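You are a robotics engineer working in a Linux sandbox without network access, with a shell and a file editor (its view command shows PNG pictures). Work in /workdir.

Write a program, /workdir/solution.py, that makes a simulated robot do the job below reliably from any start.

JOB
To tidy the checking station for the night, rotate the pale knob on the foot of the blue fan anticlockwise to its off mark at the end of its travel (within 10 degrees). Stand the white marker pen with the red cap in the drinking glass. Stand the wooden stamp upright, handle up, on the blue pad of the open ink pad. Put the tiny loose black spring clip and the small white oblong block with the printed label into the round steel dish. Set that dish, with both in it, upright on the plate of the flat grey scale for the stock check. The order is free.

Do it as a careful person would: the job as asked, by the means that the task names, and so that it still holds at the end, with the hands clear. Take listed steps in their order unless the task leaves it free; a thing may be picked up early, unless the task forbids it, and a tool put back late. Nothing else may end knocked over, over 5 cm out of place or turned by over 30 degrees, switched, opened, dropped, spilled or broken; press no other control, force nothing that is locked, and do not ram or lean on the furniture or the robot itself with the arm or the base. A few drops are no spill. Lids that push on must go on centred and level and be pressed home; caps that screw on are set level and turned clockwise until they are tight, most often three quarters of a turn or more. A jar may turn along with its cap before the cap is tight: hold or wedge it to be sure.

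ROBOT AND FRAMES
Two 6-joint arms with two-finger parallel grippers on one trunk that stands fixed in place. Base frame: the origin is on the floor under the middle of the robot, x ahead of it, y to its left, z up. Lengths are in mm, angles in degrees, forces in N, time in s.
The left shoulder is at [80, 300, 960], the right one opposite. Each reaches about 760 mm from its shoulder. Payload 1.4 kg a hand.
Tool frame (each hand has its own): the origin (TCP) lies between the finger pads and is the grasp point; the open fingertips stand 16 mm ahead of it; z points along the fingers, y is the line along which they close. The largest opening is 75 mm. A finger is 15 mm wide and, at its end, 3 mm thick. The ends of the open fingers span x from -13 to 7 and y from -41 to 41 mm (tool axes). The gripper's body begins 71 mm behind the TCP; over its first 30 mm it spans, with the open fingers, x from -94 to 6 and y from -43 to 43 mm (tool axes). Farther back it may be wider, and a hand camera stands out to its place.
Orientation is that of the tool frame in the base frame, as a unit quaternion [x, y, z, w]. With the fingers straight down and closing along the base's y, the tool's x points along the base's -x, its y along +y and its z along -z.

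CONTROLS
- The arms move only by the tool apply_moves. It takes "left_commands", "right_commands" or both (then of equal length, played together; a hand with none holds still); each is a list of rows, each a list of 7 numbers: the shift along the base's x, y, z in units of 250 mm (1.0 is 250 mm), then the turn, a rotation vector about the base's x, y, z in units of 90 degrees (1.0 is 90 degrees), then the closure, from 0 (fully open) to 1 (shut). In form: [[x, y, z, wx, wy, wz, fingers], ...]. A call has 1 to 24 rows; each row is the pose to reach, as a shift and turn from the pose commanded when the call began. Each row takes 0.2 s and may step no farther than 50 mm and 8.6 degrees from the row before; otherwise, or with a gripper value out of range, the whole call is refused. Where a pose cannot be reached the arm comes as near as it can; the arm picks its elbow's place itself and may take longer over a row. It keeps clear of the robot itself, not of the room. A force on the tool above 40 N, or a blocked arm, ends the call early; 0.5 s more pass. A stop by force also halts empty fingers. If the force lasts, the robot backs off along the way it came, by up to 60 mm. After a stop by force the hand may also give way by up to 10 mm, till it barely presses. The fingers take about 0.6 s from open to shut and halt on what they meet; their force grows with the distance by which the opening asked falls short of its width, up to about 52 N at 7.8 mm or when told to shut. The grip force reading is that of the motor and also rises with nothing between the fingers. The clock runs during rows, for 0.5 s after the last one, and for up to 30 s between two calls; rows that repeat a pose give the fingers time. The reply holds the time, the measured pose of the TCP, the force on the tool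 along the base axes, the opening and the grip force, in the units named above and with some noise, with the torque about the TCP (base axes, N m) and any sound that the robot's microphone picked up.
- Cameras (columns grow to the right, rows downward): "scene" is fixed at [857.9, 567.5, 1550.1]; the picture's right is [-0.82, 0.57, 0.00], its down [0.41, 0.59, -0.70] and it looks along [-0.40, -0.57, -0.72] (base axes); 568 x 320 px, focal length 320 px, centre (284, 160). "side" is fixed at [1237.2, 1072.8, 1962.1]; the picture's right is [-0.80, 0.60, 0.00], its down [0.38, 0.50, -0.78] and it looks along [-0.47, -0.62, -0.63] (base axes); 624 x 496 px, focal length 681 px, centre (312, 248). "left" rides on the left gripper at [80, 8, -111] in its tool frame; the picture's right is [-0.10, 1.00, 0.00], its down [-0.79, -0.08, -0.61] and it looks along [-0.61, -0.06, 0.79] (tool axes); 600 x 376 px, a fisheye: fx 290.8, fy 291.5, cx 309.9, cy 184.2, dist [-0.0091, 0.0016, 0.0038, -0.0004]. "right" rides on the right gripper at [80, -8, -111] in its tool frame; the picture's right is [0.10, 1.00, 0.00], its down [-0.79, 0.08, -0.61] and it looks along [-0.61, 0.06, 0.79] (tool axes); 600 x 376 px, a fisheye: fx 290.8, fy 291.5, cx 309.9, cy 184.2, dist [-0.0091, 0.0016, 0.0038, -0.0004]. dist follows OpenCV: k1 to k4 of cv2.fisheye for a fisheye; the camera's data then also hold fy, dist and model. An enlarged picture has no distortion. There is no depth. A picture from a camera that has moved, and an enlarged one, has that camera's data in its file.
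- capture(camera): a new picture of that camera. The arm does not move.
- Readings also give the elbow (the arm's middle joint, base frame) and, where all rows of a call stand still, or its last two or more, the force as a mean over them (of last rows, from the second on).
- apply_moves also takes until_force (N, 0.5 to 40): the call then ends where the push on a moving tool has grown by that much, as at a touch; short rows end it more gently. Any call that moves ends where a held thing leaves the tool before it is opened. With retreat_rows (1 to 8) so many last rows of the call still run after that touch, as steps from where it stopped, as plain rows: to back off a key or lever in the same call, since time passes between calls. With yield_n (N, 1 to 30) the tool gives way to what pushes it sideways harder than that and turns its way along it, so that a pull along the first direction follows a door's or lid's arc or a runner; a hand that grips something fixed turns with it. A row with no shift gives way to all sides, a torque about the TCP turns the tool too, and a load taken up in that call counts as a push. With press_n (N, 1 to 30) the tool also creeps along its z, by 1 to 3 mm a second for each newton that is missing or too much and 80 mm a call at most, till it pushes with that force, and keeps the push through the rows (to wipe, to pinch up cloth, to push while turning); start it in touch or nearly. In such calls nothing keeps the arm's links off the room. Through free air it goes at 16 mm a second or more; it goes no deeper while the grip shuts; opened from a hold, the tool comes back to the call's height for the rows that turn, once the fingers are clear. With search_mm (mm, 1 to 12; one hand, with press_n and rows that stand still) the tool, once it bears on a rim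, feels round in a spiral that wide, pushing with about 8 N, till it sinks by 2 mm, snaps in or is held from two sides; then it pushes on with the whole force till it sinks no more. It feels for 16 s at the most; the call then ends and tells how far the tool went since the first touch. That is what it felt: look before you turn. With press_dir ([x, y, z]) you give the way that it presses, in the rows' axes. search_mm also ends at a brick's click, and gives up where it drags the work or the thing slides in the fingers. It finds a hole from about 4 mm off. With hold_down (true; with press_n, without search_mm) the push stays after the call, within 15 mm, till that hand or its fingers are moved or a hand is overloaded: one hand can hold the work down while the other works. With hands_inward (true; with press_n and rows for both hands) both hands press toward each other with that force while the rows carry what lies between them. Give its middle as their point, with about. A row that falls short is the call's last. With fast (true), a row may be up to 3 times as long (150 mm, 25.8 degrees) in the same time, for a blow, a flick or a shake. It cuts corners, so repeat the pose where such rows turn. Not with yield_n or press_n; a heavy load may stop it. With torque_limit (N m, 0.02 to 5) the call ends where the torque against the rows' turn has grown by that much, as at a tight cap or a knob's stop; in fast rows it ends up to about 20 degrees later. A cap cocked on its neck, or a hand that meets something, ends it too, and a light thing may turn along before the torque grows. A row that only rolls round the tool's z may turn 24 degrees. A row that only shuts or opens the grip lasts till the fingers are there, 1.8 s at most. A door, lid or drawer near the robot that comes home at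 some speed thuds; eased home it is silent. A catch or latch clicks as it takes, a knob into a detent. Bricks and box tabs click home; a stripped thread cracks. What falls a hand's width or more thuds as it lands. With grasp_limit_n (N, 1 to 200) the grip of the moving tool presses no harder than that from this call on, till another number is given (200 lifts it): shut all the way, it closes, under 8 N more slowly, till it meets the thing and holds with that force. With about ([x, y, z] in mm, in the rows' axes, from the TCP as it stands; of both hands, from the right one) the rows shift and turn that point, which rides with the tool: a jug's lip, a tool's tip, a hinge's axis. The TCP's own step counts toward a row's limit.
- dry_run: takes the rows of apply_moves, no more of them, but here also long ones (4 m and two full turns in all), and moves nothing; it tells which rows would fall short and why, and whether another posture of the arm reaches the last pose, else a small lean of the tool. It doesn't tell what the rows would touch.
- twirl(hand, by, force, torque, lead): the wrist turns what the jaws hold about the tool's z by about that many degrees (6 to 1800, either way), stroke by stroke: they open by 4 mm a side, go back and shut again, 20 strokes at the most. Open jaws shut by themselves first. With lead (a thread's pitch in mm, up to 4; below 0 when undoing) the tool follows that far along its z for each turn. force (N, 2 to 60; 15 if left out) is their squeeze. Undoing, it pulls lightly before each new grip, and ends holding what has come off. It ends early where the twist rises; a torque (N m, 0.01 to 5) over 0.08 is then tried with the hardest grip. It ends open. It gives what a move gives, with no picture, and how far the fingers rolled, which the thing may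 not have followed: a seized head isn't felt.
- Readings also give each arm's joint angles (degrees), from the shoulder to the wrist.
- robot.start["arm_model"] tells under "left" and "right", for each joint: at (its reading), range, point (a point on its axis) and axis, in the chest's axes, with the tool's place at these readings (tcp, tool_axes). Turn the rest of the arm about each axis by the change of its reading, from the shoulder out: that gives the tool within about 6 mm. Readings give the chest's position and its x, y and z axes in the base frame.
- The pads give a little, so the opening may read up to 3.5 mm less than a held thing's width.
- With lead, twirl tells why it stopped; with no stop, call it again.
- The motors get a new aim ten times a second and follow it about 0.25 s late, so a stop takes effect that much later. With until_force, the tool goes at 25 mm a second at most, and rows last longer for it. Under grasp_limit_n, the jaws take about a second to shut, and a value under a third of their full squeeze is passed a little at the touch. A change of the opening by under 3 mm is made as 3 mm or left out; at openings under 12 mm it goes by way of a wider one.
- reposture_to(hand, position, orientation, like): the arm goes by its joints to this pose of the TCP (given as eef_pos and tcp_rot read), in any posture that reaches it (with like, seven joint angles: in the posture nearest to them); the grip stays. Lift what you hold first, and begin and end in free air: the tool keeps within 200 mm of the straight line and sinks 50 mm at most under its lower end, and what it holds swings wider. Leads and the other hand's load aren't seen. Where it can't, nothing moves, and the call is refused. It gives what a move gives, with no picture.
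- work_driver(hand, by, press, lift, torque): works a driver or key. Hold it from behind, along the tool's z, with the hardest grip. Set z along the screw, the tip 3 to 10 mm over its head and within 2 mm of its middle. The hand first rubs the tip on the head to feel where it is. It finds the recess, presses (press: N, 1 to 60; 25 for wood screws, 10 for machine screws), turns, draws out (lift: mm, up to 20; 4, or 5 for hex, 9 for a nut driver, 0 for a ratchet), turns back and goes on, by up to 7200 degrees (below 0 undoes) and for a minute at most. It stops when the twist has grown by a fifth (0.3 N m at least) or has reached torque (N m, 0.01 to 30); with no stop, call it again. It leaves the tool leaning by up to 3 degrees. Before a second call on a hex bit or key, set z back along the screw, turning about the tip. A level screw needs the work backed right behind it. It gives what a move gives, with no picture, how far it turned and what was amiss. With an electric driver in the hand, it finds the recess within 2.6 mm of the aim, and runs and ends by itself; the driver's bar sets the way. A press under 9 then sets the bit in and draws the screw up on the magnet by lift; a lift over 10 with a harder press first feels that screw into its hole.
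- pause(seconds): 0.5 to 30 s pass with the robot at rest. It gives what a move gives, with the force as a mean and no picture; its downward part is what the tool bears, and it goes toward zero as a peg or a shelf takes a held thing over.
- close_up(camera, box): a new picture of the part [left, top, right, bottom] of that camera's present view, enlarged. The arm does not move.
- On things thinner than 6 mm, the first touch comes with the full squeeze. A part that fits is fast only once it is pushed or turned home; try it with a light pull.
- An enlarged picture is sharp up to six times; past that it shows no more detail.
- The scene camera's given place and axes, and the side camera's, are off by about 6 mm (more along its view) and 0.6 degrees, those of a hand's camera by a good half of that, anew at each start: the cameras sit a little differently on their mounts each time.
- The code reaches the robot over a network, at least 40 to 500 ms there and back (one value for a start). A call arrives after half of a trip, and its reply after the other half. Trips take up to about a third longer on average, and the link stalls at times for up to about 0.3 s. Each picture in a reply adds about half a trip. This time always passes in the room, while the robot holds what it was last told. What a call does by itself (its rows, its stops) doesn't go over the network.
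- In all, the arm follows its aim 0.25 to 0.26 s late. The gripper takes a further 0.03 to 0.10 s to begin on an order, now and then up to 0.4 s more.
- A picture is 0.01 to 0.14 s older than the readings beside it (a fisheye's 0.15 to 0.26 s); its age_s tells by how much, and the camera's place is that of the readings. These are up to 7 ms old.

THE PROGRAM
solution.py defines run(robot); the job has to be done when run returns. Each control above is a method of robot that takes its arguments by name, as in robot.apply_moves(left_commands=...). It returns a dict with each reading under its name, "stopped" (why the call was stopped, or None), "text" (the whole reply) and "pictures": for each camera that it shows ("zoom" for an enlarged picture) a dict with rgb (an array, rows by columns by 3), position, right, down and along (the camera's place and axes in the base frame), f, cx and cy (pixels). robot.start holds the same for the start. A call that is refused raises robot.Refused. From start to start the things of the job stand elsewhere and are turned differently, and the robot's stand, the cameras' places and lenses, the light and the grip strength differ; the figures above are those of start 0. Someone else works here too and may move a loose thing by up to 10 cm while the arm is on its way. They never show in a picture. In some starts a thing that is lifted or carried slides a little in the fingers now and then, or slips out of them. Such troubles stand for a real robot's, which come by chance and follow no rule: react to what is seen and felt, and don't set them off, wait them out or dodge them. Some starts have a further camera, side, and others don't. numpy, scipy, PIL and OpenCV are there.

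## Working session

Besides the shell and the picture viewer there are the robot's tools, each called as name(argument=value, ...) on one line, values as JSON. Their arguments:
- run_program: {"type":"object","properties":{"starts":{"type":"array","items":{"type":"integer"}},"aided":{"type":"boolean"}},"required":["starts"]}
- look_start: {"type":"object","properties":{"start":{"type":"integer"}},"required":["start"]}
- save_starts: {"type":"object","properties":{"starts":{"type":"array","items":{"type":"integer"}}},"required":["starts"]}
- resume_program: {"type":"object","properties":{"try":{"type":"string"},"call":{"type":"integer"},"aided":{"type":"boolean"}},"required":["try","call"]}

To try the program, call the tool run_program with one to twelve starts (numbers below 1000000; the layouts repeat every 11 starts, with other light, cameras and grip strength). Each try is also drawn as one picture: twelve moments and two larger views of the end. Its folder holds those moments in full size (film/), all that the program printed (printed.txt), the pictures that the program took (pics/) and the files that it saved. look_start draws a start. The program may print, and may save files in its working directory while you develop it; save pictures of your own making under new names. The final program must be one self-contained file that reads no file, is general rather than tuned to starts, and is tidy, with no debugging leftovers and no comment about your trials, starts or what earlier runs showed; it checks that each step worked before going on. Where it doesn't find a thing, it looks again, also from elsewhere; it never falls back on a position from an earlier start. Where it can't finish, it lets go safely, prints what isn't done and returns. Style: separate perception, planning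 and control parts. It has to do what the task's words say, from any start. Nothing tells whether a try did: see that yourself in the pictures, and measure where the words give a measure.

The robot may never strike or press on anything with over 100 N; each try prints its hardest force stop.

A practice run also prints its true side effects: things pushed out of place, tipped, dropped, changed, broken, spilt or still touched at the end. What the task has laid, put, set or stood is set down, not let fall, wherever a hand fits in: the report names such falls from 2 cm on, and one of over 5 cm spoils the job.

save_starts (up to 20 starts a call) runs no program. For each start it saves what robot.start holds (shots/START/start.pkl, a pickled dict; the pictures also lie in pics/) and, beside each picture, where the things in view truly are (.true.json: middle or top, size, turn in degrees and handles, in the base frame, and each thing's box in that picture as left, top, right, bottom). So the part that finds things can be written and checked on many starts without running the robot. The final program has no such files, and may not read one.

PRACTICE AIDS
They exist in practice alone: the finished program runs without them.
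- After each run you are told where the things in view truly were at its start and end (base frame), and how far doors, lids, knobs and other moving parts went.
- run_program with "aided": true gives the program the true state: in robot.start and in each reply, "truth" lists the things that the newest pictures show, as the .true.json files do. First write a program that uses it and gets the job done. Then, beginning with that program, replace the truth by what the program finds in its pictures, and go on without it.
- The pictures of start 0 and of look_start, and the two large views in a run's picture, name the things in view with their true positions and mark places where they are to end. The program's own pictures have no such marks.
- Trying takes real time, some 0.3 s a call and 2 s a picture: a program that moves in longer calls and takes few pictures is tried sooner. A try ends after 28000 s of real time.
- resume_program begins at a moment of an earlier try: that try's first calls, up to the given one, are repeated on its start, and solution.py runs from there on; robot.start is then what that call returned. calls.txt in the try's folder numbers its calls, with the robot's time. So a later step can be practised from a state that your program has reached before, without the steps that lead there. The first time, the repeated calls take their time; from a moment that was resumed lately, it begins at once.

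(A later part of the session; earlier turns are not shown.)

View /workdir/v/m.png

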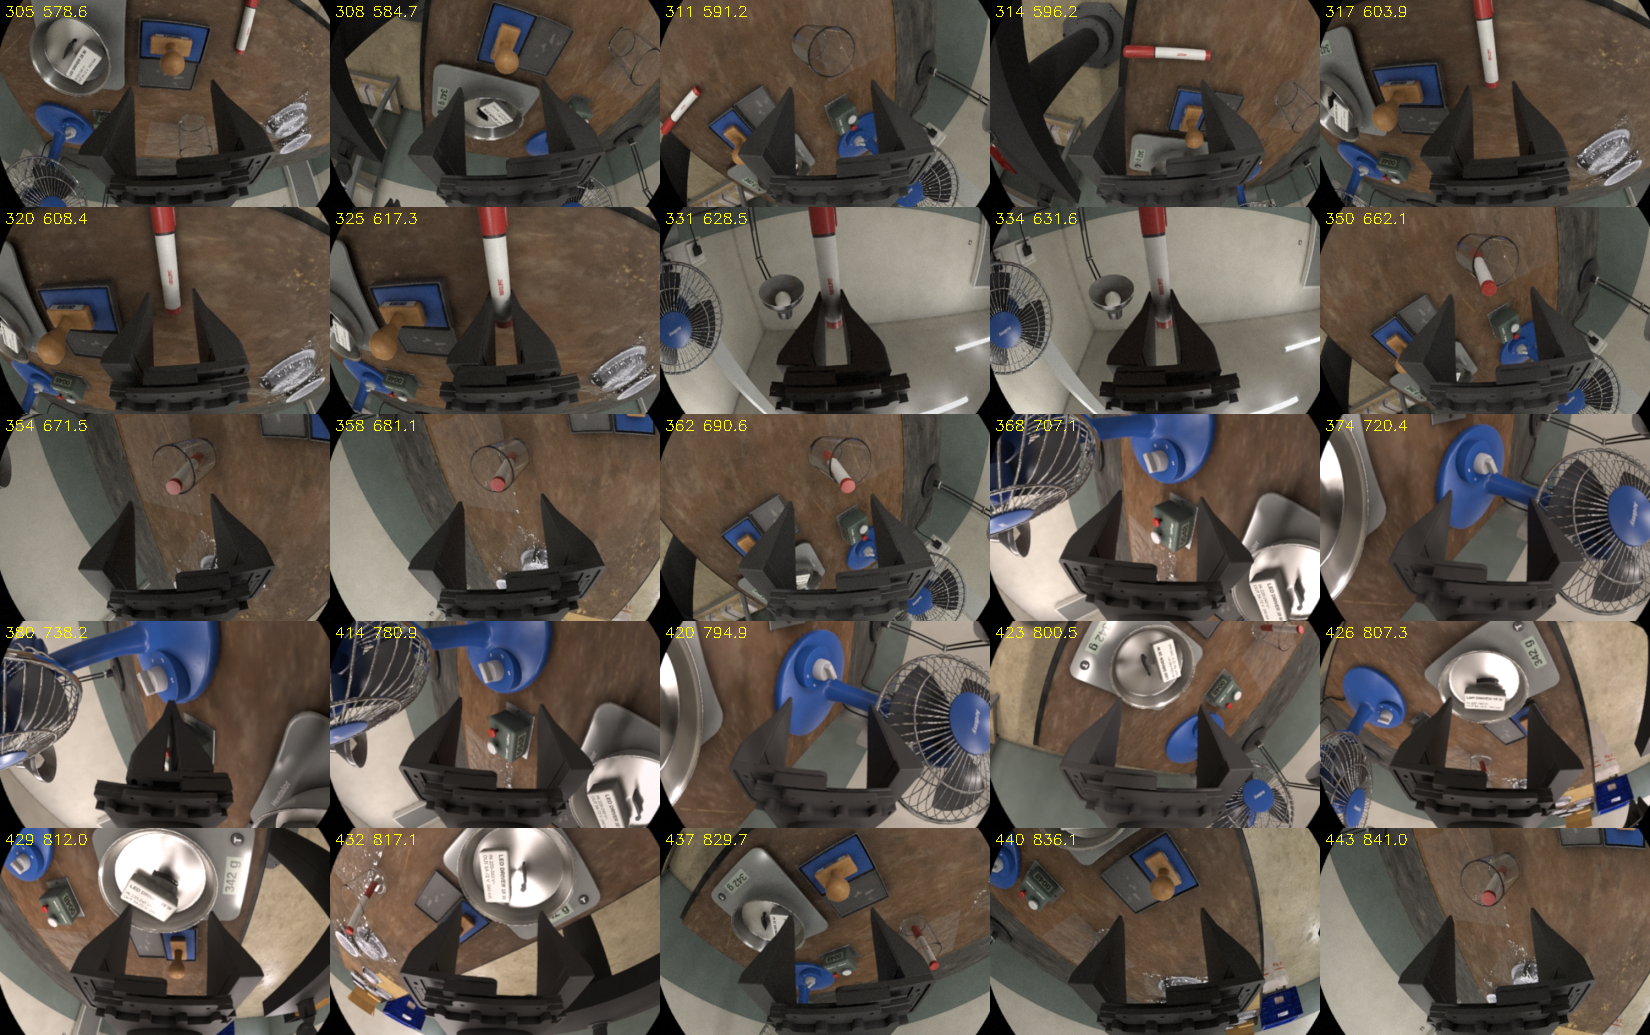

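```bash
cd /workdir; cmp solution.py runs/024_start200/solution.py && echo same; grep -n "#" solution.py | grep -v "====\|----" ; grep -n "print(" solution.py; grep -n '"""' solution.py | grep -i -E "start |trial|try |tries|run |earlier run|seen in|layout|tuned|test" ; python -m pyflakes solution.py 2>&1 | head; sed -n 1,140p src/b_cameras.py
```

```text
same
35:# Geometry and the robot's model
259:# Perception: cameras and self-calibration
628:# Perception: the things, and how they are found
1241:# Planning
1618:# Control
1863:# The job
1870:# Places of the left hand, high over the bench, with its yaw, pitch and roll in degrees. The right hand mirrors them.
2239:            print(f"Not done: {STEPS[step]} ({reason}).")
2247:        print(f"The work was broken off: {trouble}.")
116:    """One flat array for each range, which together run through all their combinations."""
299:    """Square cells over a rectangle of the base frame's plan; rows run along x."""
939:    """The best of the fits that start from many guesses."""
1586:    """Rows of poses to pass through between two poses, from the lowest and shortest on."""
2203:        """Tries a step once, and says whether it is done."""
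python3.13: No module named pyflakes
# ======================================================================================================
# Perception: cameras and self-calibration
# ======================================================================================================

def camera_pose(picture):
    pose = shift(picture["position"])
    axes = np.transpose([picture["right"], picture["down"], picture["along"]])
    pose[:3, :3] = Rotation.from_matrix(axes).as_matrix()
    return pose


def blur(image, sigma):
    return cv2.GaussianBlur(image, (0, 0), sigma)


def sample(image, pixels):
    """An image's values at an array (rows x columns x 2) of pixel positions; 0 outside of it."""
    return cv2.remap(image, np.clip(pixels, -9e3, 9e3).astype(np.float32), None, cv2.INTER_LINEAR)


def fill_hull(image, pixels, value):
    cv2.fillConvexPoly(image, cv2.convexHull(np.clip(pixels, -3e3, 3e3).round().astype(np.int32)), value)


def square(size):
    return np.ones((size, size), np.uint8)


def peak_offset(before, highest, after):
    """How far the top of a parabola through three samples lies from the middle one."""
    return (before - after) / (2 * (before - 2 * highest + after) - 1e-9)


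def bench_wood(rgb):
    """Which pixels have the bench's brown."""
    red, green, blue = cv2.split(np.log(blur(rgb.astype(np.float32), 1.0) + 4))
    return (red - green > 0.13) & (red - green < 0.6) & (green - blue > 0.06) & (green - blue < 0.6) & (red > 3.5)


@dataclass
class Grid:
    """Square cells over a rectangle of the base frame's plan; rows run along x."""

    low: np.ndarray
    high: np.ndarray
    cell: float

    @property
    def shape(self):
        return tuple(np.ceil((self.high - self.low) / self.cell).astype(int))

    def places(self, cells):
        return self.low + self.cell * np.asarray(cells, float)

    def pixels(self, points):
        return ((points[..., :2] - self.low) / self.cell)[..., ::-1]


@dataclass(eq=False)
class Station:
    """A place from which pictures were taken: as read, and as best known."""

    read: np.ndarray
    pose: np.ndarray
    side: str = None
    joints: np.ndarray = None
    drift: np.ndarray = None


class Balance:
    """Takes a camera's brightness and colour cast out of its pictures, by the colour that it sees the bench in."""

    WOOD = np.array([0, 0.21, 0.2])

    def __init__(self):
        self.offset = np.zeros(3, np.float32)

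    def tints(self, rgb):
        """Log brightness over that of the wood, log red over green and log green over blue."""
        mix = np.array([[1 / 3, 1, 0], [1 / 3, -1, 1], [1 / 3, 0, -1]], np.float32)
        return np.log(rgb.astype(np.float32) + 4) @ mix - self.offset

    def learn(self, views):
        grid, wood = Grid(np.array([340.0, -300.0]), np.array([780.0, 450.0]), 5.0), []
        for view in views:
            pixels, coarseness = view.plan_pixels(grid, BENCH)
            seen = (sample(view.clear * bench_wood(view.rgb), pixels) > 0.99) & (coarseness < 4)
            wood.append(sample(view.rgb, pixels)[seen])
        self.offset += np.median(self.tints(np.vstack(wood)), 0) - self.WOOD


class View:
    """A picture, with its lens and the station that it was taken from."""

    def __init__(self, picture, station, balance):
        self.balance = balance
        self.rgb = np.ascontiguousarray(picture["rgb"][..., :3], np.uint8)
        self.station = station
        self.focal = np.array([picture["f"], picture.get("fy", picture["f"])])
        self.centre = np.array([picture["cx"], picture["cy"]]) - 0.5
        self.bend = np.array(picture["dist"]) if picture.get("model") == "fisheye" else None
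        self.size = np.array(self.rgb.shape[1::-1])
        self.clear = cv2.erode((self.rgb.max(-1) > 0).astype(np.float32), square(5), borderValue=0)

    @property
    def place(self):
        return self.station.pose[:3, 3]

    def tints(self, pixels, stride):
        """The balanced tints at pixel positions that lie about stride pixels apart."""
        return self.balance.tints(sample(blur(self.rgb, max(0.45 * stride, 0.6)), pixels))

    def shows(self, corners):
        """The share of a box, given by its corners, that is in plain view."""
        points = np.vstack([corners, (corners + corners.mean(0)) / 2])
        return sample(self.clear, self.project(points)[None]).mean()

    def stretch(self, angle):
        return 1 + angle ** 2 * np.polyval(self.bend[::-1], angle ** 2)

    def project(self, points):
        local = (points - self.place) @ self.station.pose[:3, :3]
        if self.bend is None:
            return local[..., :2] / np.maximum(local[..., 2:], 1.0) * self.focal + self.centre
        angle = np.minimum(np.arctan2(np.linalg.norm(local[..., :2], axis=-1, keepdims=True), local[..., 2:]), 2.0)
        return unit(local[..., :2]) * angle * self.stretch(angle) * self.focal + self.centre

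    def rays(self, pixels):
        """The directions, in the camera's own axes, that pixels look along."""
        flat = (pixels - self.centre) / self.focal
        if self.bend is None:
            return unit(np.concatenate([flat, np.ones_like(flat[..., :1])], -1))
        angle = radius = np.linalg.norm(flat, axis=-1, keepdims=True)
        for _ in range(5):
            angle = radius / self.stretch(angle)
        return np.concatenate([unit(flat) * np.sin(angle), np.cos(angle)], -1)

    def plan_pixels(self, grid, height):
        """Where the cells of a grid at some height lie in the picture, and how many mm a pixel spans there."""
        stride = 4
```

run_program(starts=[3001,3002,3003,3004,3005,3006,3007,3008,3009,3010,3011,774213])

```text
start 3001: the program ran to its end; ended at 623 s after 346 calls; force stops 0; side effects: none; picture: runs/025_start3001/film.png
truly, at the start (base frame, mm): desk fan speed dial middle [743.0, -127.0, 807.0], turned to 80.0 degrees (shut 0.0, open 120.0); marker pen middle [403.0, 222.0, 769.0], turned 176.0 degrees; tumbler middle [706.0, 227.0, 806.0], turned -94.0 degrees; rubber stamp middle [528.0, 265.0, 799.0], turned 54.0 degrees; ink pad top [464.0, 130.0, 774.0], turned -90.0 degrees; spare clip middle [652.0, 0.0, 767.0], turned -90.0 degrees; steel parts dish middle [463.0, -280.0, 781.0], turned -74.0 degrees; LED driver middle [600.0, -230.0, 771.0], turned -90.0 degrees; check scale pan top [503.0, -50.0, 778.0], turned -90.0 degrees; check scale tare button middle [399.0, -105.0, 779.0], slid to -0.0 (shut 0.0, open 2.0); ink pad middle [500.0, 130.0, 768.0], turned -90.0 degrees; check scale middle [485.0, -50.0, 769.0], turned -90.0 degrees; spring clip middle [683.0, 473.0, 783.0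], turned to -0.0 degrees (shut 0.0, open 145.0); downlight housing middle [665.0, 550.0, 780.0], turned -77.0 degrees; housing's polybag middle [682.0, 538.0, 775.0]; desk fan middle [783.0, -184.0, 959.0], turned -145.0 degrees
truly, at the end (base frame, mm): desk fan speed dial middle [743.0, -127.0, 807.0], turned to 0.5 degrees (shut 0.0, open 120.0); marker pen middle [725.0, 227.0, 836.0], turned -177.0 degrees; tumbler middle [706.0, 227.0, 806.0], turned -94.0 degrees; rubber stamp middle [461.0, 131.0, 813.0], turned 92.0 degrees; ink pad top [464.0, 130.0, 774.0], turned -90.0 degrees; spare clip middle [511.0, -36.0, 799.0], turned -72.0 degrees; steel parts dish middle [500.0, -52.0, 799.0], turned -53.0 degrees; LED driver middle [487.0, -74.0, 803.0], turned 137.0 degrees; check scale pan top [503.0, -50.0, 778.0], turned -90.0 degrees; check scale tare button middle [399.0, -105.0, 779.0], slid to -0.0 (shut 0.0, open 2.0); ink pad middle [500.0, 130.0, 768.0], turned -90.0 degrees
truly, parts that move: desk fan speed dial turns from 0 (shut) to 120 (open) degrees: 80 at the start, 0 to 80 on the way, 0.5 at the end; check scale tare button slides from 0 (shut) to 2 (open) mm: -0 at the start, -0 to -0 on the way, -0 at the end; spring clip turns from 0 (shut) to 145 (open) degrees: -0 at the start, -0 to -0 on the way, -0 at the end; desk fan vanes turns from 0 (shut) to 180 (open) degrees: 25711.4 at the start, 25711.4 to 362891 on the way, 362891 at the end; clear key slides from 0 (shut) to 7 (open) mm: -0 at the start, -0 to -0 on the way, -0 at the end; spring clip turns from 0 (shut) to 145 (open) degrees: -0 at the start, -0 to -0 on the way, -0 at the end; spring clip turns from 0 (shut) to 145 (open) degrees: -0 at the start, -0 to -0 on the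 way, -0 at the end; count key slides from 0 (shut) to 7 (open) mm: -0 at the start, -0 to -0 on the way, -0 at the end

start 3002: the program ran to its end; ended at 711 s after 361 calls; force stops 0; side effects: none; picture: runs/025_start3002/film.png
truly, at the start (base frame, mm): desk fan speed dial middle [693.0, -77.0, 807.0], turned to 80.0 degrees (shut 0.0, open 120.0); marker pen middle [329.0, 178.0, 769.0], turned -106.0 degrees; tumbler middle [647.0, 281.0, 806.0], turned 79.0 degrees; rubber stamp middle [553.0, 313.0, 799.0], turned -29.0 degrees; ink pad top [493.0, 160.0, 774.0], turned 82.0 degrees; spare clip middle [602.0, 50.0, 767.0], turned -90.0 degrees; steel parts dish middle [381.0, -210.0, 781.0], turned 50.0 degrees; LED driver middle [550.0, -180.0, 771.0], turned -90.0 degrees; check scale pan top [453.0, 0.0, 778.0], turned -90.0 degrees; ink pad middle [457.0, 165.0, 768.0], turned 82.0 degrees; check scale tare button middle [349.0, -55.0, 779.0], slid to -0.0 (shut 0.0, open 2.0); check scale middle [435.0, 0.0, 769.0], turned -90.0 degrees; spring clip middle [633.0, 523.0, 783.0], turned to -0.0 degrees (shut 0.0, open 145.0); desk fan middle [733.0, -134.0, 959.0], turned -145.0 degrees; count key middle [676.0, 55.0, 818.0], slid to -0.0 (shut 0.0, open 7.0); downlight housing middle [615.0, 600.0, 780.0], turned -77.0 degrees
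truly, at the end (base frame, mm): desk fan speed dial middle [693.0, -77.0, 807.0], turned to 0.7 degrees (shut 0.0, open 120.0); marker pen middle [656.0, 277.0, 840.0], turned -111.0 degrees; tumbler middle [647.0, 281.0, 806.0], turned 79.0 degrees; rubber stamp middle [489.0, 161.0, 813.0], turned -101.0 degrees; ink pad top [493.0, 160.0, 774.0], turned 82.0 degrees; spare clip middle [428.0, -29.0, 799.0], turned -132.0 degrees; steel parts dish middle [452.0, -1.0, 799.0], turned 69.0 degrees; LED driver middle [461.0, 7.0, 803.0], turned -59.0 degrees; check scale pan top [453.0, 0.0, 778.0], turned -90.0 degrees; ink pad middle [457.0, 165.0, 768.0], turned 82.0 degrees; check scale tare button middle [349.0, -55.0, 779.0], slid to -0.0 (shut 0.0, open 2.0)
truly, parts that move: desk fan speed dial turns from 0 (shut) to 120 (open) degrees: 80 at the start, -0 to 80 on the way, 0.7 at the end; check scale tare button slides from 0 (shut) to 2 (open) mm: -0 at the start, -0 to -0 on the way, -0 at the end; spring clip turns from 0 (shut) to 145 (open) degrees: -0 at the start, -0 to -0 on the way, -0 at the end; count key slides from 0 (shut) to 7 (open) mm: -0 at the start, -0 to -0 on the way, -0 at the end; desk fan vanes turns from 0 (shut) to 180 (open) degrees: 25888.3 at the start, 25888.3 to 384312 on the way, 384312 at the end; clear key slides from 0 (shut) to 7 (open) mm: -0 at the start, -0 to -0 on the way, -0 at the end; spring clip turns from 0 (shut) to 145 (open) degrees: -0 at the start, -0 to -0 on the way, -0 at the end; spring clip turns from 0 (shut) to 145 (open) degrees: -0 at the start, -0 to -0 on the way, -0 at the end

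start 3003: the program ran to its end; ended at 713 s after 414 calls; force stops 0; side effects: none; picture: runs/025_start3003/film.png
truly, at the start (base frame, mm): desk fan speed dial middle [743.0, -77.0, 807.0], turned to 80.0 degrees (shut 0.0, open 120.0); marker pen middle [411.0, 337.0, 769.0], turned -64.0 degrees; tumbler middle [580.0, 290.0, 806.0], turned -95.0 degrees; rubber stamp middle [568.0, 406.0, 799.0], turned -4.0 degrees; ink pad top [464.0, 180.0, 774.0], turned -90.0 degrees; spare clip middle [652.0, 50.0, 767.0], turned -90.0 degrees; steel parts dish middle [439.0, -225.0, 781.0], turned -134.0 degrees; LED driver middle [600.0, -180.0, 771.0], turned -90.0 degrees; check scale pan top [503.0, 0.0, 778.0], turned -90.0 degrees; ink pad middle [500.0, 180.0, 768.0], turned -90.0 degrees; check scale tare button middle [399.0, -55.0, 779.0], slid to -0.0 (shut 0.0, open 2.0); check scale middle [485.0, 0.0, 769.0], turned -90.0 degrees; spring clip middle [683.0, 523.0, 783.0], turned to -0.0 degrees (shut 0.0, open 145.0); count key middle [726.0, 55.0, 818.0], slid to -0.0 (shut 0.0, open 7.0); downlight housing middle [665.0, 600.0, 780.0], turned -77.0 degrees; desk fan middle [783.0, -134.0, 959.0], turned -145.0 degrees
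truly, at the end (base frame, mm): desk fan speed dial middle [743.0, -77.0, 807.0], turned to 0.7 degrees (shut 0.0, open 120.0); marker pen middle [586.0, 288.0, 840.0], turned -144.0 degrees; tumbler middle [580.0, 290.0, 806.0], turned -95.0 degrees; rubber stamp middle [466.0, 182.0, 813.0], turned -92.0 degrees; ink pad top [464.0, 180.0, 774.0], turned -90.0 degrees; spare clip middle [482.0, -35.0, 799.0], turned -94.0 degrees; steel parts dish middle [503.0, -1.0, 799.0], turned -117.0 degrees; LED driver middle [531.0, 1.0, 803.0], turned -78.0 degrees; check scale pan top [503.0, 0.0, 778.0], turned -90.0 degrees; ink pad middle [500.0, 180.0, 768.0], turned -90.0 degrees
truly, parts that move: desk fan speed dial turns from 0 (shut) to 120 (open) degrees: 80 at the start, -0 to 80 on the way, 0.7 at the end; check scale tare button slides from 0 (shut) to 2 (open) mm: -0 at the start, -0 to -0 on the way, -0 at the end; spring clip turns from 0 (shut) to 145 (open) degrees: -0 at the start, -0 to -0 on the way, -0 at the end; count key slides from 0 (shut) to 7 (open) mm: -0 at the start, -0 to -0 on the way, -0 at the end; desk fan vanes turns from 0 (shut) to 180 (open) degrees: 25130 at the start, 25130 to 359414 on the way, 359414 at the end; spring clip turns from 0 (shut) to 145 (open) degrees: -0 at the start, -0 to -0 on the way, -0 at the end; spring clip turns from 0 (shut) to 145 (open) degrees: -0 at the start, -0 to -0 on the way, -0 at the end; clear key slides from 0 (shut) to 7 (open) mm: -0 at the start, -0 to -0 on the way, -0 at the end

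start 3004: the program ran to its end; ended at 748 s after 387 calls; force stops 0; side effects: none; picture: runs/025_start3004/film.png
truly, at the start (base frame, mm): desk fan speed dial middle [743.0, -127.0, 807.0], turned to 80.0 degrees (shut 0.0, open 120.0); marker pen middle [410.0, 225.0, 769.0], turned -171.0 degrees; tumbler middle [702.0, 205.0, 806.0], turned -127.0 degrees; rubber stamp middle [528.0, 242.0, 799.0], turned -83.0 degrees; ink pad top [481.0, 113.0, 774.0], turned -88.0 degrees; spare clip middle [652.0, 0.0, 767.0], turned -90.0 degrees; steel parts dish middle [428.0, -282.0, 781.0], turned 170.0 degrees; LED driver middle [572.0, -198.0, 771.0], turned 103.0 degrees; check scale pan top [503.0, -50.0, 778.0], turned -90.0 degrees; check scale tare button middle [399.0, -105.0, 779.0], slid to -0.0 (shut 0.0, open 2.0); ink pad middle [517.0, 114.0, 768.0], turned -88.0 degrees; check scale middle [485.0, -50.0, 769.0], turned -90.0 degrees; spring clip middle [683.0, 473.0, 783.0], turned to -0.0 degrees (shut 0.0, open 145.0); downlight housing middle [665.0, 550.0, 780.0], turned -77.0 degrees; housing's polybag middle [682.0, 538.0, 775.0]; desk fan middle [783.0, -184.0, 959.0], turned -145.0 degrees
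truly, at the end (base frame, mm): desk fan speed dial middle [743.0, -127.0, 807.0], turned to 0.7 degrees (shut 0.0, open 120.0); marker pen middle [723.0, 209.0, 838.0], turned -174.0 degrees; tumbler middle [702.0, 205.0, 806.0], turned -127.0 degrees; crate stand middle [152.0, 1915.0, 305.0], turned -90.0 degrees; rubber stamp middle [477.0, 111.0, 813.0], turned -91.0 degrees; ink pad top [481.0, 113.0, 774.0], turned -88.0 degrees; spare clip middle [466.0, -60.0, 795.0], turned -42.0 degrees; steel parts dish middle [502.0, -54.0, 799.0], turned -161.0 degrees; LED driver middle [527.0, -40.0, 803.0], turned -60.0 degrees; check scale pan top [503.0, -50.0, 778.0], turned -90.0 degrees; check scale tare button middle [399.0, -105.0, 779.0], slid to -0.0 (shut 0.0, open 2.0)
truly, parts that move: desk fan speed dial turns from 0 (shut) to 120 (open) degrees: 80 at the start, 0 to 80 on the way, 0.7 at the end; check scale tare button slides from 0 (shut) to 2 (open) mm: -0 at the start, -0 to -0 on the way, -0 at the end; spring clip turns from 0 (shut) to 145 (open) degrees: -0 at the start, -0 to -0 on the way, -0 at the end; desk fan vanes turns from 0 (shut) to 180 (open) degrees: 26444.5 at the start, 26444.5 to 515166 on the way, 515166 at the end; clear key slides from 0 (shut) to 7 (open) mm: -0 at the start, -0 to -0 on the way, -0 at the end; spring clip turns from 0 (shut) to 145 (open) degrees: -0 at the start, -0 to -0 on the way, -0 at the end; spring clip turns from 0 (shut) to 145 (open) degrees: -0 at the start, -0 to -0 on the way, -0 at the end; count key slides from 0 (shut) to 7 (open) mm: -0 at the start, -0 to -0 on the way, -0 at the end

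start 3005: the program ran to its end; ended at 732 s after 430 calls; force stops 0; side effects: none; picture: runs/025_start3005/film.png
truly, at the start (base frame, mm): desk fan speed dial middle [743.0, -177.0, 807.0], turned to 80.0 degrees (shut 0.0, open 120.0); marker pen middle [441.0, 243.0, 769.0], turned 105.0 degrees; tumbler middle [703.0, 211.0, 806.0], turned -75.0 degrees; crate stand middle [152.0, 1865.0, 305.0], turned -90.0 degrees; rubber stamp middle [590.0, 257.0, 799.0], turned -87.0 degrees; ink pad top [476.0, 97.0, 774.0], turned -118.0 degrees; spare clip middle [652.0, -50.0, 767.0], turned -90.0 degrees; steel parts dish middle [430.0, -318.0, 781.0], turned -11.0 degrees; LED driver middle [563.0, -317.0, 771.0], turned 84.0 degrees; check scale pan top [503.0, -100.0, 778.0], turned -90.0 degrees; check scale tare button middle [399.0, -155.0, 779.0], slid to -0.0 (shut 0.0, open 2.0); check scale middle [485.0, -100.0, 769.0], turned -90.0 degrees; ink pad middle [508.0, 80.0, 768.0], turned -118.0 degrees; spring clip middle [683.0, 423.0, 783.0], turned to -0.0 degrees (shut 0.0, open 145.0); downlight housing middle [665.0, 500.0, 780.0], turned -77.0 degrees; housing's polybag middle [682.0, 488.0, 775.0]
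truly, at the end (base frame, mm): desk fan speed dial middle [743.0, -177.0, 807.0], turned to 0.7 degrees (shut 0.0, open 120.0); marker pen middle [707.0, 209.0, 840.0], turned -32.0 degrees; tumbler middle [703.0, 211.0, 806.0], turned -75.0 degrees; crate stand middle [152.0, 1865.0, 305.0], turned -90.0 degrees; rubber stamp middle [477.0, 97.0, 813.0], turned -118.0 degrees; ink pad top [476.0, 97.0, 774.0], turned -118.0 degrees; spare clip middle [533.0, -125.0, 799.0], turned -49.0 degrees; steel parts dish middle [497.0, -101.0, 799.0], turned 14.0 degrees; LED driver middle [485.0, -100.0, 803.0], turned -120.0 degrees; check scale pan top [503.0, -100.0, 778.0], turned -90.0 degrees; check scale tare button middle [399.0, -155.0, 779.0], slid to -0.0 (shut 0.0, open 2.0)
truly, parts that move: desk fan speed dial turns from 0 (shut) to 120 (open) degrees: 80 at the start, -0 to 80 on the way, 0.7 at the end; check scale tare button slides from 0 (shut) to 2 (open) mm: -0 at the start, -0 to -0 on the way, -0 at the end; spring clip turns from 0 (shut) to 145 (open) degrees: -0 at the start, -0 to -0 on the way, -0 at the end; desk fan vanes turns from 0 (shut) to 180 (open) degrees: 25660.9 at the start, 25660.9 to 490959 on the way, 490959 at the end; clear key slides from 0 (shut) to 7 (open) mm: -0 at the start, -0 to -0 on the way, -0 at the end; spring clip turns from 0 (shut) to 145 (open) degrees: -0 at the start, -0 to -0 on the way, -0 at the end; spring clip turns from 0 (shut) to 145 (open) degrees: -0 at the start, -0 to -0 on the way, -0 at the end; count key slides from 0 (shut) to 7 (open) mm: -0 at the start, -0 to -0 on the way, -0 at the end

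start 3006: the program ran to its end; ended at 737 s after 378 calls; force stops 0; side effects: none; picture: runs/025_start3006/film.png
truly, at the start (base frame, mm): desk fan speed dial middle [693.0, -127.0, 807.0], turned to 80.0 degrees (shut 0.0, open 120.0); marker pen middle [326.0, 126.0, 769.0], turned -87.0 degrees; tumbler middle [596.0, 286.0, 806.0], turned -65.0 degrees; rubber stamp middle [473.0, 303.0, 799.0], turned -21.0 degrees; ink pad top [424.0, 136.0, 774.0], turned -72.0 degrees; spare clip middle [602.0, 0.0, 767.0], turned -90.0 degrees; steel parts dish middle [423.0, -282.0, 781.0], turned -89.0 degrees; LED driver middle [550.0, -230.0, 771.0], turned -90.0 degrees; check scale pan top [453.0, -50.0, 778.0], turned -90.0 degrees; ink pad middle [459.0, 147.0, 768.0], turned -72.0 degrees; check scale tare button middle [349.0, -105.0, 779.0], slid to -0.0 (shut 0.0, open 2.0); check scale middle [435.0, -50.0, 769.0], turned -90.0 degrees; spring clip middle [633.0, 473.0, 783.0], turned to -0.0 degrees (shut 0.0, open 145.0); downlight housing middle [615.0, 550.0, 780.0], turned -77.0 degrees; housing's polybag middle [632.0, 538.0, 775.0]; desk fan middle [733.0, -184.0, 959.0], turned -145.0 degrees
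truly, at the end (base frame, mm): desk fan speed dial middle [693.0, -127.0, 807.0], turned to 0.7 degrees (shut 0.0, open 120.0); marker pen middle [617.0, 283.0, 838.0], turned -3.0 degrees; tumbler middle [596.0, 286.0, 806.0], turned -65.0 degrees; rubber stamp middle [422.0, 136.0, 813.0], turned -70.0 degrees; ink pad top [424.0, 136.0, 774.0], turned -72.0 degrees; spare clip middle [439.0, -67.0, 799.0], turned -69.0 degrees; steel parts dish middle [453.0, -52.0, 799.0], turned -61.0 degrees; LED driver middle [447.0, -26.0, 803.0], turned 2.0 degrees; check scale pan top [453.0, -50.0, 778.0], turned -90.0 degrees; check scale tare button middle [349.0, -105.0, 779.0], slid to -0.0 (shut 0.0, open 2.0); ink pad middle [459.0, 147.0, 768.0], turned -72.0 degrees
truly, parts that move: desk fan speed dial turns from 0 (shut) to 120 (open) degrees: 80 at the start, -0 to 80 on the way, 0.7 at the end; check scale tare button slides from 0 (shut) to 2 (open) mm: -0 at the start, -0 to -0 on the way, -0 at the end; spring clip turns from 0 (shut) to 145 (open) degrees: -0 at the start, -0 to -0 on the way, -0 at the end; desk fan vanes turns from 0 (shut) to 180 (open) degrees: 25686.1 at the start, 25686.1 to 509558 on the way, 509558 at the end; clear key slides from 0 (shut) to 7 (open) mm: -0 at the start, -0 to -0 on the way, -0 at the end; count key slides from 0 (shut) to 7 (open) mm: -0 at the start, -0 to -0 on the way, -0 at the end; spring clip turns from 0 (shut) to 145 (open) degrees: -0 at the start, -0 to -0 on the way, -0 at the end; spring clip turns from 0 (shut) to 145 (open) degrees: -0 at the start, -0 to -0 on the way, -0 at the end

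start 3007: the program ran to its end; ended at 660 s after 364 calls; force stops 0; side effects: none; picture: runs/025_start3007/film.png
truly, at the start (base frame, mm): desk fan speed dial middle [743.0, -127.0, 807.0], turned to 80.0 degrees (shut 0.0, open 120.0); marker pen middle [380.0, 170.0, 769.0], turned -90.0 degrees; tumbler middle [690.0, 154.0, 806.0], turned -74.0 degrees; rubber stamp middle [622.0, 328.0, 799.0], turned -152.0 degrees; ink pad top [521.0, 163.0, 774.0], turned -20.0 degrees; spare clip middle [652.0, 0.0, 767.0], turned -90.0 degrees; steel parts dish middle [475.0, -278.0, 781.0], turned -99.0 degrees; LED driver middle [600.0, -230.0, 771.0], turned -90.0 degrees; check scale pan top [503.0, -50.0, 778.0], turned -90.0 degrees; ink pad middle [533.0, 197.0, 768.0], turned -20.0 degrees; check scale tare button middle [399.0, -105.0, 779.0], slid to -0.0 (shut 0.0, open 2.0); check scale middle [485.0, -50.0, 769.0], turned -90.0 degrees; spring clip middle [683.0, 473.0, 783.0], turned to -0.0 degrees (shut 0.0, open 145.0); downlight housing middle [665.0, 550.0, 780.0], turned -77.0 degrees; housing's polybag middle [682.0, 538.0, 775.0]; desk fan middle [783.0, -184.0, 959.0], turned -145.0 degrees
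truly, at the end (base frame, mm): desk fan speed dial middle [743.0, -127.0, 807.0], turned to 0.6 degrees (shut 0.0, open 120.0); marker pen middle [695.0, 152.0, 840.0], turned 102.0 degrees; tumbler middle [690.0, 154.0, 806.0], turned -74.0 degrees; crate stand middle [152.0, 1915.0, 305.0], turned -90.0 degrees; rubber stamp middle [522.0, 164.0, 813.0], turned 158.0 degrees; ink pad top [521.0, 163.0, 774.0], turned -20.0 degrees; spare clip middle [536.0, -72.0, 799.0], turned -49.0 degrees; steel parts dish middle [501.0, -50.0, 799.0], turned -75.0 degrees; LED driver middle [492.0, -40.0, 803.0], turned -100.0 degrees; check scale pan top [503.0, -50.0, 778.0], turned -90.0 degrees; check scale tare button middle [399.0, -105.0, 779.0], slid to -0.0 (shut 0.0, open 2.0)
truly, parts that move: desk fan speed dial turns from 0 (shut) to 120 (open) degrees: 80 at the start, -0 to 80 on the way, 0.6 at the end; check scale tare button slides from 0 (shut) to 2 (open) mm: -0 at the start, -0 to -0 on the way, -0 at the end; spring clip turns from 0 (shut) to 145 (open) degrees: -0 at the start, -0 to -0 on the way, -0 at the end; desk fan vanes turns from 0 (shut) to 180 (open) degrees: 26242.2 at the start, 26242.2 to 366268 on the way, 366268 at the end; clear key slides from 0 (shut) to 7 (open) mm: -0 at the start, -0 to -0 on the way, -0 at the end; spring clip turns from 0 (shut) to 145 (open) degrees: -0 at the start, -0 to -0 on the way, -0 at the end; spring clip turns from 0 (shut) to 145 (open) degrees: -0 at the start, -0 to -0 on the way, -0 at the end; count key slides from 0 (shut) to 7 (open) mm: -0 at the start, -0 to -0 on the way, -0 at the end

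start 3008: the program ran to its end; ended at 801 s after 392 calls; force stops 0; side effects: none; picture: runs/025_start3008/film.png
truly, at the start (base frame, mm): desk fan speed dial middle [743.0, -127.0, 807.0], turned to 80.0 degrees (shut 0.0, open 120.0); marker pen middle [426.0, 263.0, 769.0], turned -143.0 degrees; tumbler middle [672.0, 127.0, 806.0], turned 114.0 degrees; rubber stamp middle [439.0, 363.0, 799.0], turned -65.0 degrees; ink pad top [443.0, 116.0, 774.0], turned -76.0 degrees; spare clip middle [652.0, 0.0, 767.0], turned -90.0 degrees; steel parts dish middle [470.0, -282.0, 781.0], turned 75.0 degrees; LED driver middle [600.0, -230.0, 771.0], turned -90.0 degrees; check scale pan top [503.0, -50.0, 778.0], turned -90.0 degrees; check scale tare button middle [399.0, -105.0, 779.0], slid to -0.0 (shut 0.0, open 2.0); ink pad middle [478.0, 125.0, 768.0], turned -76.0 degrees; check scale middle [485.0, -50.0, 769.0], turned -90.0 degrees; spring clip middle [683.0, 473.0, 783.0], turned to -0.0 degrees (shut 0.0, open 145.0); downlight housing middle [665.0, 550.0, 780.0], turned -77.0 degrees; housing's polybag middle [682.0, 538.0, 775.0]; desk fan middle [783.0, -184.0, 959.0], turned -145.0 degrees
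truly, at the end (base frame, mm): desk fan speed dial middle [743.0, -127.0, 807.0], turned to 0.7 degrees (shut 0.0, open 120.0); marker pen middle [682.0, 125.0, 840.0], turned -28.0 degrees; tumbler middle [672.0, 127.0, 806.0], turned 114.0 degrees; rubber stamp middle [437.0, 118.0, 813.0], turned -82.0 degrees; ink pad top [443.0, 116.0, 774.0], turned -76.0 degrees; spare clip middle [487.0, -49.0, 799.0], turned -62.0 degrees; steel parts dish middle [501.0, -52.0, 799.0], turned 103.0 degrees; LED driver middle [522.0, -67.0, 803.0], turned -143.0 degrees; check scale pan top [503.0, -50.0, 778.0], turned -90.0 degrees; ink pad middle [478.0, 125.0, 768.0], turned -76.0 degrees; check scale tare button middle [399.0, -105.0, 779.0], slid to -0.0 (shut 0.0, open 2.0)
truly, parts that move: desk fan speed dial turns from 0 (shut) to 120 (open) degrees: 80 at the start, 0 to 80 on the way, 0.7 at the end; check scale tare button slides from 0 (shut) to 2 (open) mm: -0 at the start, -0 to -0 on the way, -0 at the end; spring clip turns from 0 (shut) to 145 (open) degrees: -0 at the start, -0 to -0 on the way, -0 at the end; desk fan vanes turns from 0 (shut) to 180 (open) degrees: 25913.6 at the start, 25913.6 to 588131 on the way, 588131 at the end; clear key slides from 0 (shut) to 7 (open) mm: -0 at the start, -0 to -0 on the way, -0 at the end; spring clip turns from 0 (shut) to 145 (open) degrees: -0 at the start, -0 to -0 on the way, -0 at the end; spring clip turns from 0 (shut) to 145 (open) degrees: -0 at the start, -0 to -0 on the way, -0 at the end; count key slides from 0 (shut) to 7 (open) mm: -0 at the start, -0 to -0 on the way, -0 at the end

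start 3009: the program ran to its end; ended at 630 s after 343 calls; force stops 0; side effects: none; picture: runs/025_start3009/film.png
truly, at the start (base frame, mm): desk fan speed dial middle [693.0, -277.0, 807.0], turned to 80.0 degrees (shut 0.0, open 120.0); marker pen middle [330.0, 20.0, 769.0], turned -90.0 degrees; tumbler middle [620.0, 123.0, 806.0], turned 99.0 degrees; crate stand middle [102.0, 1765.0, 305.0], turned -90.0 degrees; rubber stamp middle [328.0, 184.0, 799.0], turned -111.0 degrees; ink pad top [431.0, 54.0, 774.0], turned -89.0 degrees; spare clip middle [602.0, -150.0, 767.0], turned -90.0 degrees; steel parts dish middle [376.0, -414.0, 781.0], turned -113.0 degrees; LED driver middle [527.0, -369.0, 771.0], turned -94.0 degrees; check scale pan top [453.0, -200.0, 778.0], turned -90.0 degrees; check scale tare button middle [349.0, -255.0, 779.0], slid to -0.0 (shut 0.0, open 2.0); check scale middle [435.0, -200.0, 769.0], turned -90.0 degrees; spring clip middle [633.0, 323.0, 783.0], turned to -0.0 degrees (shut 0.0, open 145.0); downlight housing middle [615.0, 400.0, 780.0], turned -77.0 degrees; housing's polybag middle [632.0, 388.0, 775.0]; ink pad middle [467.0, 55.0, 768.0], turned -89.0 degrees
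truly, at the end (base frame, mm): desk fan speed dial middle [693.0, -277.0, 807.0], turned to 0.7 degrees (shut 0.0, open 120.0); marker pen middle [639.0, 115.0, 837.0], turned -7.0 degrees; tumbler middle [620.0, 123.0, 806.0], turned 99.0 degrees; crate stand middle [102.0, 1765.0, 305.0], turned -90.0 degrees; rubber stamp middle [429.0, 54.0, 813.0], turned -94.0 degrees; ink pad top [431.0, 54.0, 774.0], turned -89.0 degrees; spare clip middle [454.0, -159.0, 806.0], turned -4.0 degrees; steel parts dish middle [453.0, -198.0, 799.0], turned -85.0 degrees; LED driver middle [454.0, -213.0, 803.0], turned -138.0 degrees; check scale pan top [453.0, -200.0, 778.0], turned -90.0 degrees; check scale tare button middle [349.0, -255.0, 779.0], slid to -0.0 (shut 0.0, open 2.0); check scale middle [435.0, -200.0, 769.0], turned -90.0 degrees; downlight housing middle [615.0, 400.0, 780.0], turned -77.0 degrees
truly, parts that move: desk fan speed dial turns from 0 (shut) to 120 (open) degrees: 80 at the start, -0 to 80 on the way, 0.7 at the end; check scale tare button slides from 0 (shut) to 2 (open) mm: -0 at the start, -0 to -0 on the way, -0 at the end; spring clip turns from 0 (shut) to 145 (open) degrees: -0 at the start, -0 to -0 on the way, -0 at the end; clear key slides from 0 (shut) to 7 (open) mm: -0 at the start, -0 to -0 on the way, -0 at the end; count key slides from 0 (shut) to 7 (open) mm: -0 at the start, -0 to -0 on the way, -0 at the end; desk fan vanes turns from 0 (shut) to 180 (open) degrees: 25509.2 at the start, 25509.2 to 361480 on the way, 361480 at the end; spring clip turns from 0 (shut) to 145 (open) degrees: -0 at the start, -0 to -0 on the way, -0 at the end; spring clip turns from 0 (shut) to 145 (open) degrees: -0 at the start, -0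 to -0 on the way, -0 at the end

start 3010: the program ran to its end; ended at 688 s after 365 calls; force stops 0; side effects: none; picture: runs/025_start3010/film.png
truly, at the start (base frame, mm): desk fan speed dial middle [693.0, -77.0, 807.0], turned to 80.0 degrees (shut 0.0, open 120.0); marker pen middle [331.0, 203.0, 769.0], turned 90.0 degrees; tumbler middle [657.0, 307.0, 806.0], turned 109.0 degrees; rubber stamp middle [430.0, 383.0, 799.0], turned 63.0 degrees; ink pad top [482.0, 243.0, 774.0], turned 135.0 degrees; spare clip middle [602.0, 50.0, 767.0], turned -90.0 degrees; steel parts dish middle [426.0, -201.0, 781.0], turned -163.0 degrees; LED driver middle [550.0, -180.0, 771.0], turned -90.0 degrees; check scale pan top [453.0, 0.0, 778.0], turned -90.0 degrees; ink pad middle [456.0, 217.0, 768.0], turned 135.0 degrees; check scale tare button middle [349.0, -55.0, 779.0], slid to -0.0 (shut 0.0, open 2.0); check scale middle [435.0, 0.0, 769.0], turned -90.0 degrees; spring clip middle [633.0, 523.0, 783.0], turned to -0.0 degrees (shut 0.0, open 145.0); desk fan middle [733.0, -134.0, 959.0], turned -145.0 degrees; count key middle [676.0, 55.0, 818.0], slid to -0.0 (shut 0.0, open 7.0); downlight housing middle [615.0, 600.0, 780.0], turned -77.0 degrees
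truly, at the end (base frame, mm): desk fan speed dial middle [693.0, -77.0, 807.0], turned to 0.6 degrees (shut 0.0, open 120.0); marker pen middle [663.0, 306.0, 840.0], turned 19.0 degrees; tumbler middle [657.0, 307.0, 806.0], turned 109.0 degrees; crate stand middle [102.0, 1965.0, 305.0], turned -90.0 degrees; rubber stamp middle [484.0, 242.0, 813.0], turned -46.0 degrees; ink pad top [482.0, 243.0, 774.0], turned 135.0 degrees; spare clip middle [478.0, 27.0, 799.0], turned -78.0 degrees; steel parts dish middle [451.0, 1.0, 799.0], turned -148.0 degrees; LED driver middle [449.0, -14.0, 803.0], turned 140.0 degrees; check scale pan top [453.0, 0.0, 778.0], turned -90.0 degrees; ink pad middle [456.0, 217.0, 768.0], turned 135.0 degrees
truly, parts that move: desk fan speed dial turns from 0 (shut) to 120 (open) degrees: 80 at the start, -0 to 80 on the way, 0.6 at the end; check scale tare button slides from 0 (shut) to 2 (open) mm: -0 at the start, -0 to -0 on the way, -0 at the end; spring clip turns from 0 (shut) to 145 (open) degrees: -0 at the start, -0 to -0 on the way, -0 at the end; count key slides from 0 (shut) to 7 (open) mm: -0 at the start, -0 to -0 on the way, -0 at the end; desk fan vanes turns from 0 (shut) to 180 (open) degrees: 26115.8 at the start, 26115.8 to 357952 on the way, 357952 at the end; clear key slides from 0 (shut) to 7 (open) mm: -0 at the start, -0 to -0 on the way, -0 at the end; spring clip turns from 0 (shut) to 145 (open) degrees: -0 at the start, -0 to -0 on the way, -0 at the end; spring clip turns from 0 (shut) to 145 (open) degrees: -0 at the start, -0 to -0 on the way, -0 at the end

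start 3011: the program ran to its end; ended at 813 s after 437 calls; force stops 0; side effects: none; picture: runs/025_start3011/film.png
truly, at the start (base frame, mm): desk fan speed dial middle [693.0, -127.0, 807.0], turned to 80.0 degrees (shut 0.0, open 120.0); marker pen middle [344.0, 185.0, 769.0], turned -89.0 degrees; tumbler middle [649.0, 173.0, 806.0], turned 131.0 degrees; rubber stamp middle [404.0, 238.0, 799.0], turned -71.0 degrees; ink pad top [512.0, 267.0, 774.0], turned -172.0 degrees; spare clip middle [602.0, 0.0, 767.0], turned -90.0 degrees; steel parts dish middle [416.0, -281.0, 781.0], turned -178.0 degrees; LED driver middle [550.0, -230.0, 771.0], turned -90.0 degrees; check scale pan top [453.0, -50.0, 778.0], turned -90.0 degrees; ink pad middle [517.0, 231.0, 768.0], turned -172.0 degrees; check scale tare button middle [349.0, -105.0, 779.0], slid to -0.0 (shut 0.0, open 2.0); check scale middle [435.0, -50.0, 769.0], turned -90.0 degrees; spring clip middle [633.0, 473.0, 783.0], turned to -0.0 degrees (shut 0.0, open 145.0); downlight housing middle [615.0, 550.0, 780.0], turned -77.0 degrees; housing's polybag middle [632.0, 538.0, 775.0]; desk fan middle [733.0, -184.0, 959.0], turned -145.0 degrees
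truly, at the end (base frame, mm): desk fan speed dial middle [693.0, -127.0, 807.0], turned to 0.7 degrees (shut 0.0, open 120.0); marker pen middle [654.0, 168.0, 840.0], turned 0.0 degrees; tumbler middle [649.0, 173.0, 806.0], turned 132.0 degrees; rubber stamp middle [510.0, 265.0, 813.0], turned 6.0 degrees; ink pad top [512.0, 267.0, 774.0], turned -173.0 degrees; spare clip middle [435.0, -64.0, 805.0], turned -69.0 degrees; steel parts dish middle [453.0, -49.0, 799.0], turned -150.0 degrees; LED driver middle [448.0, -22.0, 803.0], turned 1.0 degrees; check scale pan top [453.0, -50.0, 778.0], turned -90.0 degrees; check scale tare button middle [349.0, -105.0, 779.0], slid to -0.0 (shut 0.0, open 2.0); ink pad middle [517.0, 231.0, 768.0], turned -173.0 degrees
truly, parts that move: desk fan speed dial turns from 0 (shut) to 120 (open) degrees: 80 at the start, 0 to 80 on the way, 0.7 at the end; check scale tare button slides from 0 (shut) to 2 (open) mm: -0 at the start, -0 to -0 on the way, -0 at the end; spring clip turns from 0 (shut) to 145 (open) degrees: -0 at the start, -0 to -0 on the way, -0 at the end; desk fan vanes turns from 0 (shut) to 180 (open) degrees: 26014.7 at the start, 26014.7 to 496202 on the way, 496202 at the end; clear key slides from 0 (shut) to 7 (open) mm: -0 at the start, -0 to -0 on the way, -0 at the end; count key slides from 0 (shut) to 7 (open) mm: -0 at the start, -0 to -0 on the way, -0 at the end; spring clip turns from 0 (shut) to 145 (open) degrees: -0 at the start, -0 to -0 on the way, -0 at the end; spring clip turns from 0 (shut) to 145 (open) degrees: -0 at the start, -0 to -0 on the way, -0 at the end

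start 774213: the program ran to its end; ended at 633 s after 357 calls; force stops 0; side effects: none; picture: runs/025_start774213/film.png
truly, at the start (base frame, mm): desk fan speed dial middle [743.0, -77.0, 807.0], turned to 80.0 degrees (shut 0.0, open 120.0); marker pen middle [411.0, 337.0, 769.0], turned -64.0 degrees; tumbler middle [580.0, 290.0, 806.0], turned -95.0 degrees; rubber stamp middle [568.0, 406.0, 799.0], turned -4.0 degrees; ink pad top [464.0, 180.0, 774.0], turned -90.0 degrees; spare clip middle [652.0, 50.0, 767.0], turned -90.0 degrees; steel parts dish middle [439.0, -225.0, 781.0], turned -134.0 degrees; LED driver middle [600.0, -180.0, 771.0], turned -90.0 degrees; check scale pan top [503.0, 0.0, 778.0], turned -90.0 degrees; ink pad middle [500.0, 180.0, 768.0], turned -90.0 degrees; check scale tare button middle [399.0, -55.0, 779.0], slid to -0.0 (shut 0.0, open 2.0); check scale middle [485.0, 0.0, 769.0], turned -90.0 degrees; spring clip middle [683.0, 523.0, 783.0], turned to -0.0 degrees (shut 0.0, open 145.0); count key middle [726.0, 55.0, 818.0], slid to -0.0 (shut 0.0, open 7.0); desk fan middle [783.0, -134.0, 959.0], turned -145.0 degrees; downlight housing middle [665.0, 600.0, 780.0], turned -77.0 degrees
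truly, at the end (base frame, mm): desk fan speed dial middle [743.0, -77.0, 807.0], turned to 0.6 degrees (shut 0.0, open 120.0); marker pen middle [600.0, 294.0, 836.0], turned -171.0 degrees; tumbler middle [580.0, 290.0, 806.0], turned -95.0 degrees; crate stand middle [152.0, 1965.0, 305.0], turned -90.0 degrees; rubber stamp middle [463.0, 182.0, 813.0], turned -94.0 degrees; ink pad top [464.0, 180.0, 774.0], turned -90.0 degrees; spare clip middle [479.0, -37.0, 808.0], turned -93.0 degrees; steel parts dish middle [501.0, -2.0, 799.0], turned -114.0 degrees; LED driver middle [515.0, -1.0, 803.0], turned 161.0 degrees; check scale pan top [503.0, 0.0, 778.0], turned -90.0 degrees; ink pad middle [500.0, 180.0, 768.0], turned -90.0 degrees
truly, parts that move: desk fan speed dial turns from 0 (shut) to 120 (open) degrees: 80 at the start, 0 to 80 on the way, 0.6 at the end; check scale tare button slides from 0 (shut) to 2 (open) mm: -0 at the start, -0 to -0 on the way, -0 at the end; spring clip turns from 0 (shut) to 145 (open) degrees: -0 at the start, -0 to -0 on the way, -0 at the end; count key slides from 0 (shut) to 7 (open) mm: -0 at the start, -0 to -0 on the way, -0 at the end; desk fan vanes turns from 0 (shut) to 180 (open) degrees: 26115.8 at the start, 26115.8 to 354070 on the way, 354070 at the end; spring clip turns from 0 (shut) to 145 (open) degrees: -0 at the start, -0 to -0 on the way, -0 at the end; spring clip turns from 0 (shut) to 145 (open) degrees: -0 at the start, -0 to -0 on the way, -0 at the end; clear key slides from 0 (shut) to 7 (open) mm: -0 at the start, -0 to -0 on the way, -0 at the end
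```

```bash
cd /workdir && ls runs | tail -15 && for d in runs/025_start*; do echo "$d: calls=$(wc -l < $d/calls.txt) reposture=$(grep -c reposture $d/calls.txt) stopped=$(grep -ci 'stop' $d/calls.txt) printed=$(wc -c < $d/printed.txt)"; done; ls runs/025_start3001/film | head -20; head -5 runs/025_start3001/calls.txt
```

```text
024_start209
024_start210
024_start211
025_start3001
025_start3002
025_start3003
025_start3004
025_start3005
025_start3006
025_start3007
025_start3008
025_start3009
025_start3010
025_start3011
025_start774213
runs/025_start3001: calls=346 reposture=0 stopped=0 printed=0
runs/025_start3002: calls=361 reposture=0 stopped=0 printed=0
runs/025_start3003: calls=414 reposture=0 stopped=0 printed=0
runs/025_start3004: calls=387 reposture=0 stopped=0 printed=0
runs/025_start3005: calls=430 reposture=0 stopped=0 printed=0
runs/025_start3006: calls=378 reposture=0 stopped=0 printed=0
runs/025_start3007: calls=364 reposture=0 stopped=0 printed=0
runs/025_start3008: calls=392 reposture=0 stopped=0 printed=0
runs/025_start3009: calls=343 reposture=0 stopped=0 printed=0
runs/025_start3010: calls=365 reposture=0 stopped=0 printed=0
runs/025_start3011: calls=437 reposture=2 stopped=0 printed=0
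runs/025_start774213: calls=357 reposture=0 stopped=0 printed=0
00_0s.png
01_24s.png
02_51s.png
03_106s.png
04_132s.png
05_165s.png
06_207s.png
07_279s.png
08_347s.png
09_414s.png
10_513s.png
11_623s.png
1 2.8 s apply_moves
2 5.7 s apply_moves
3 8.7 s apply_moves
4 8.8 s capture
5 11.8 s apply_moves
```

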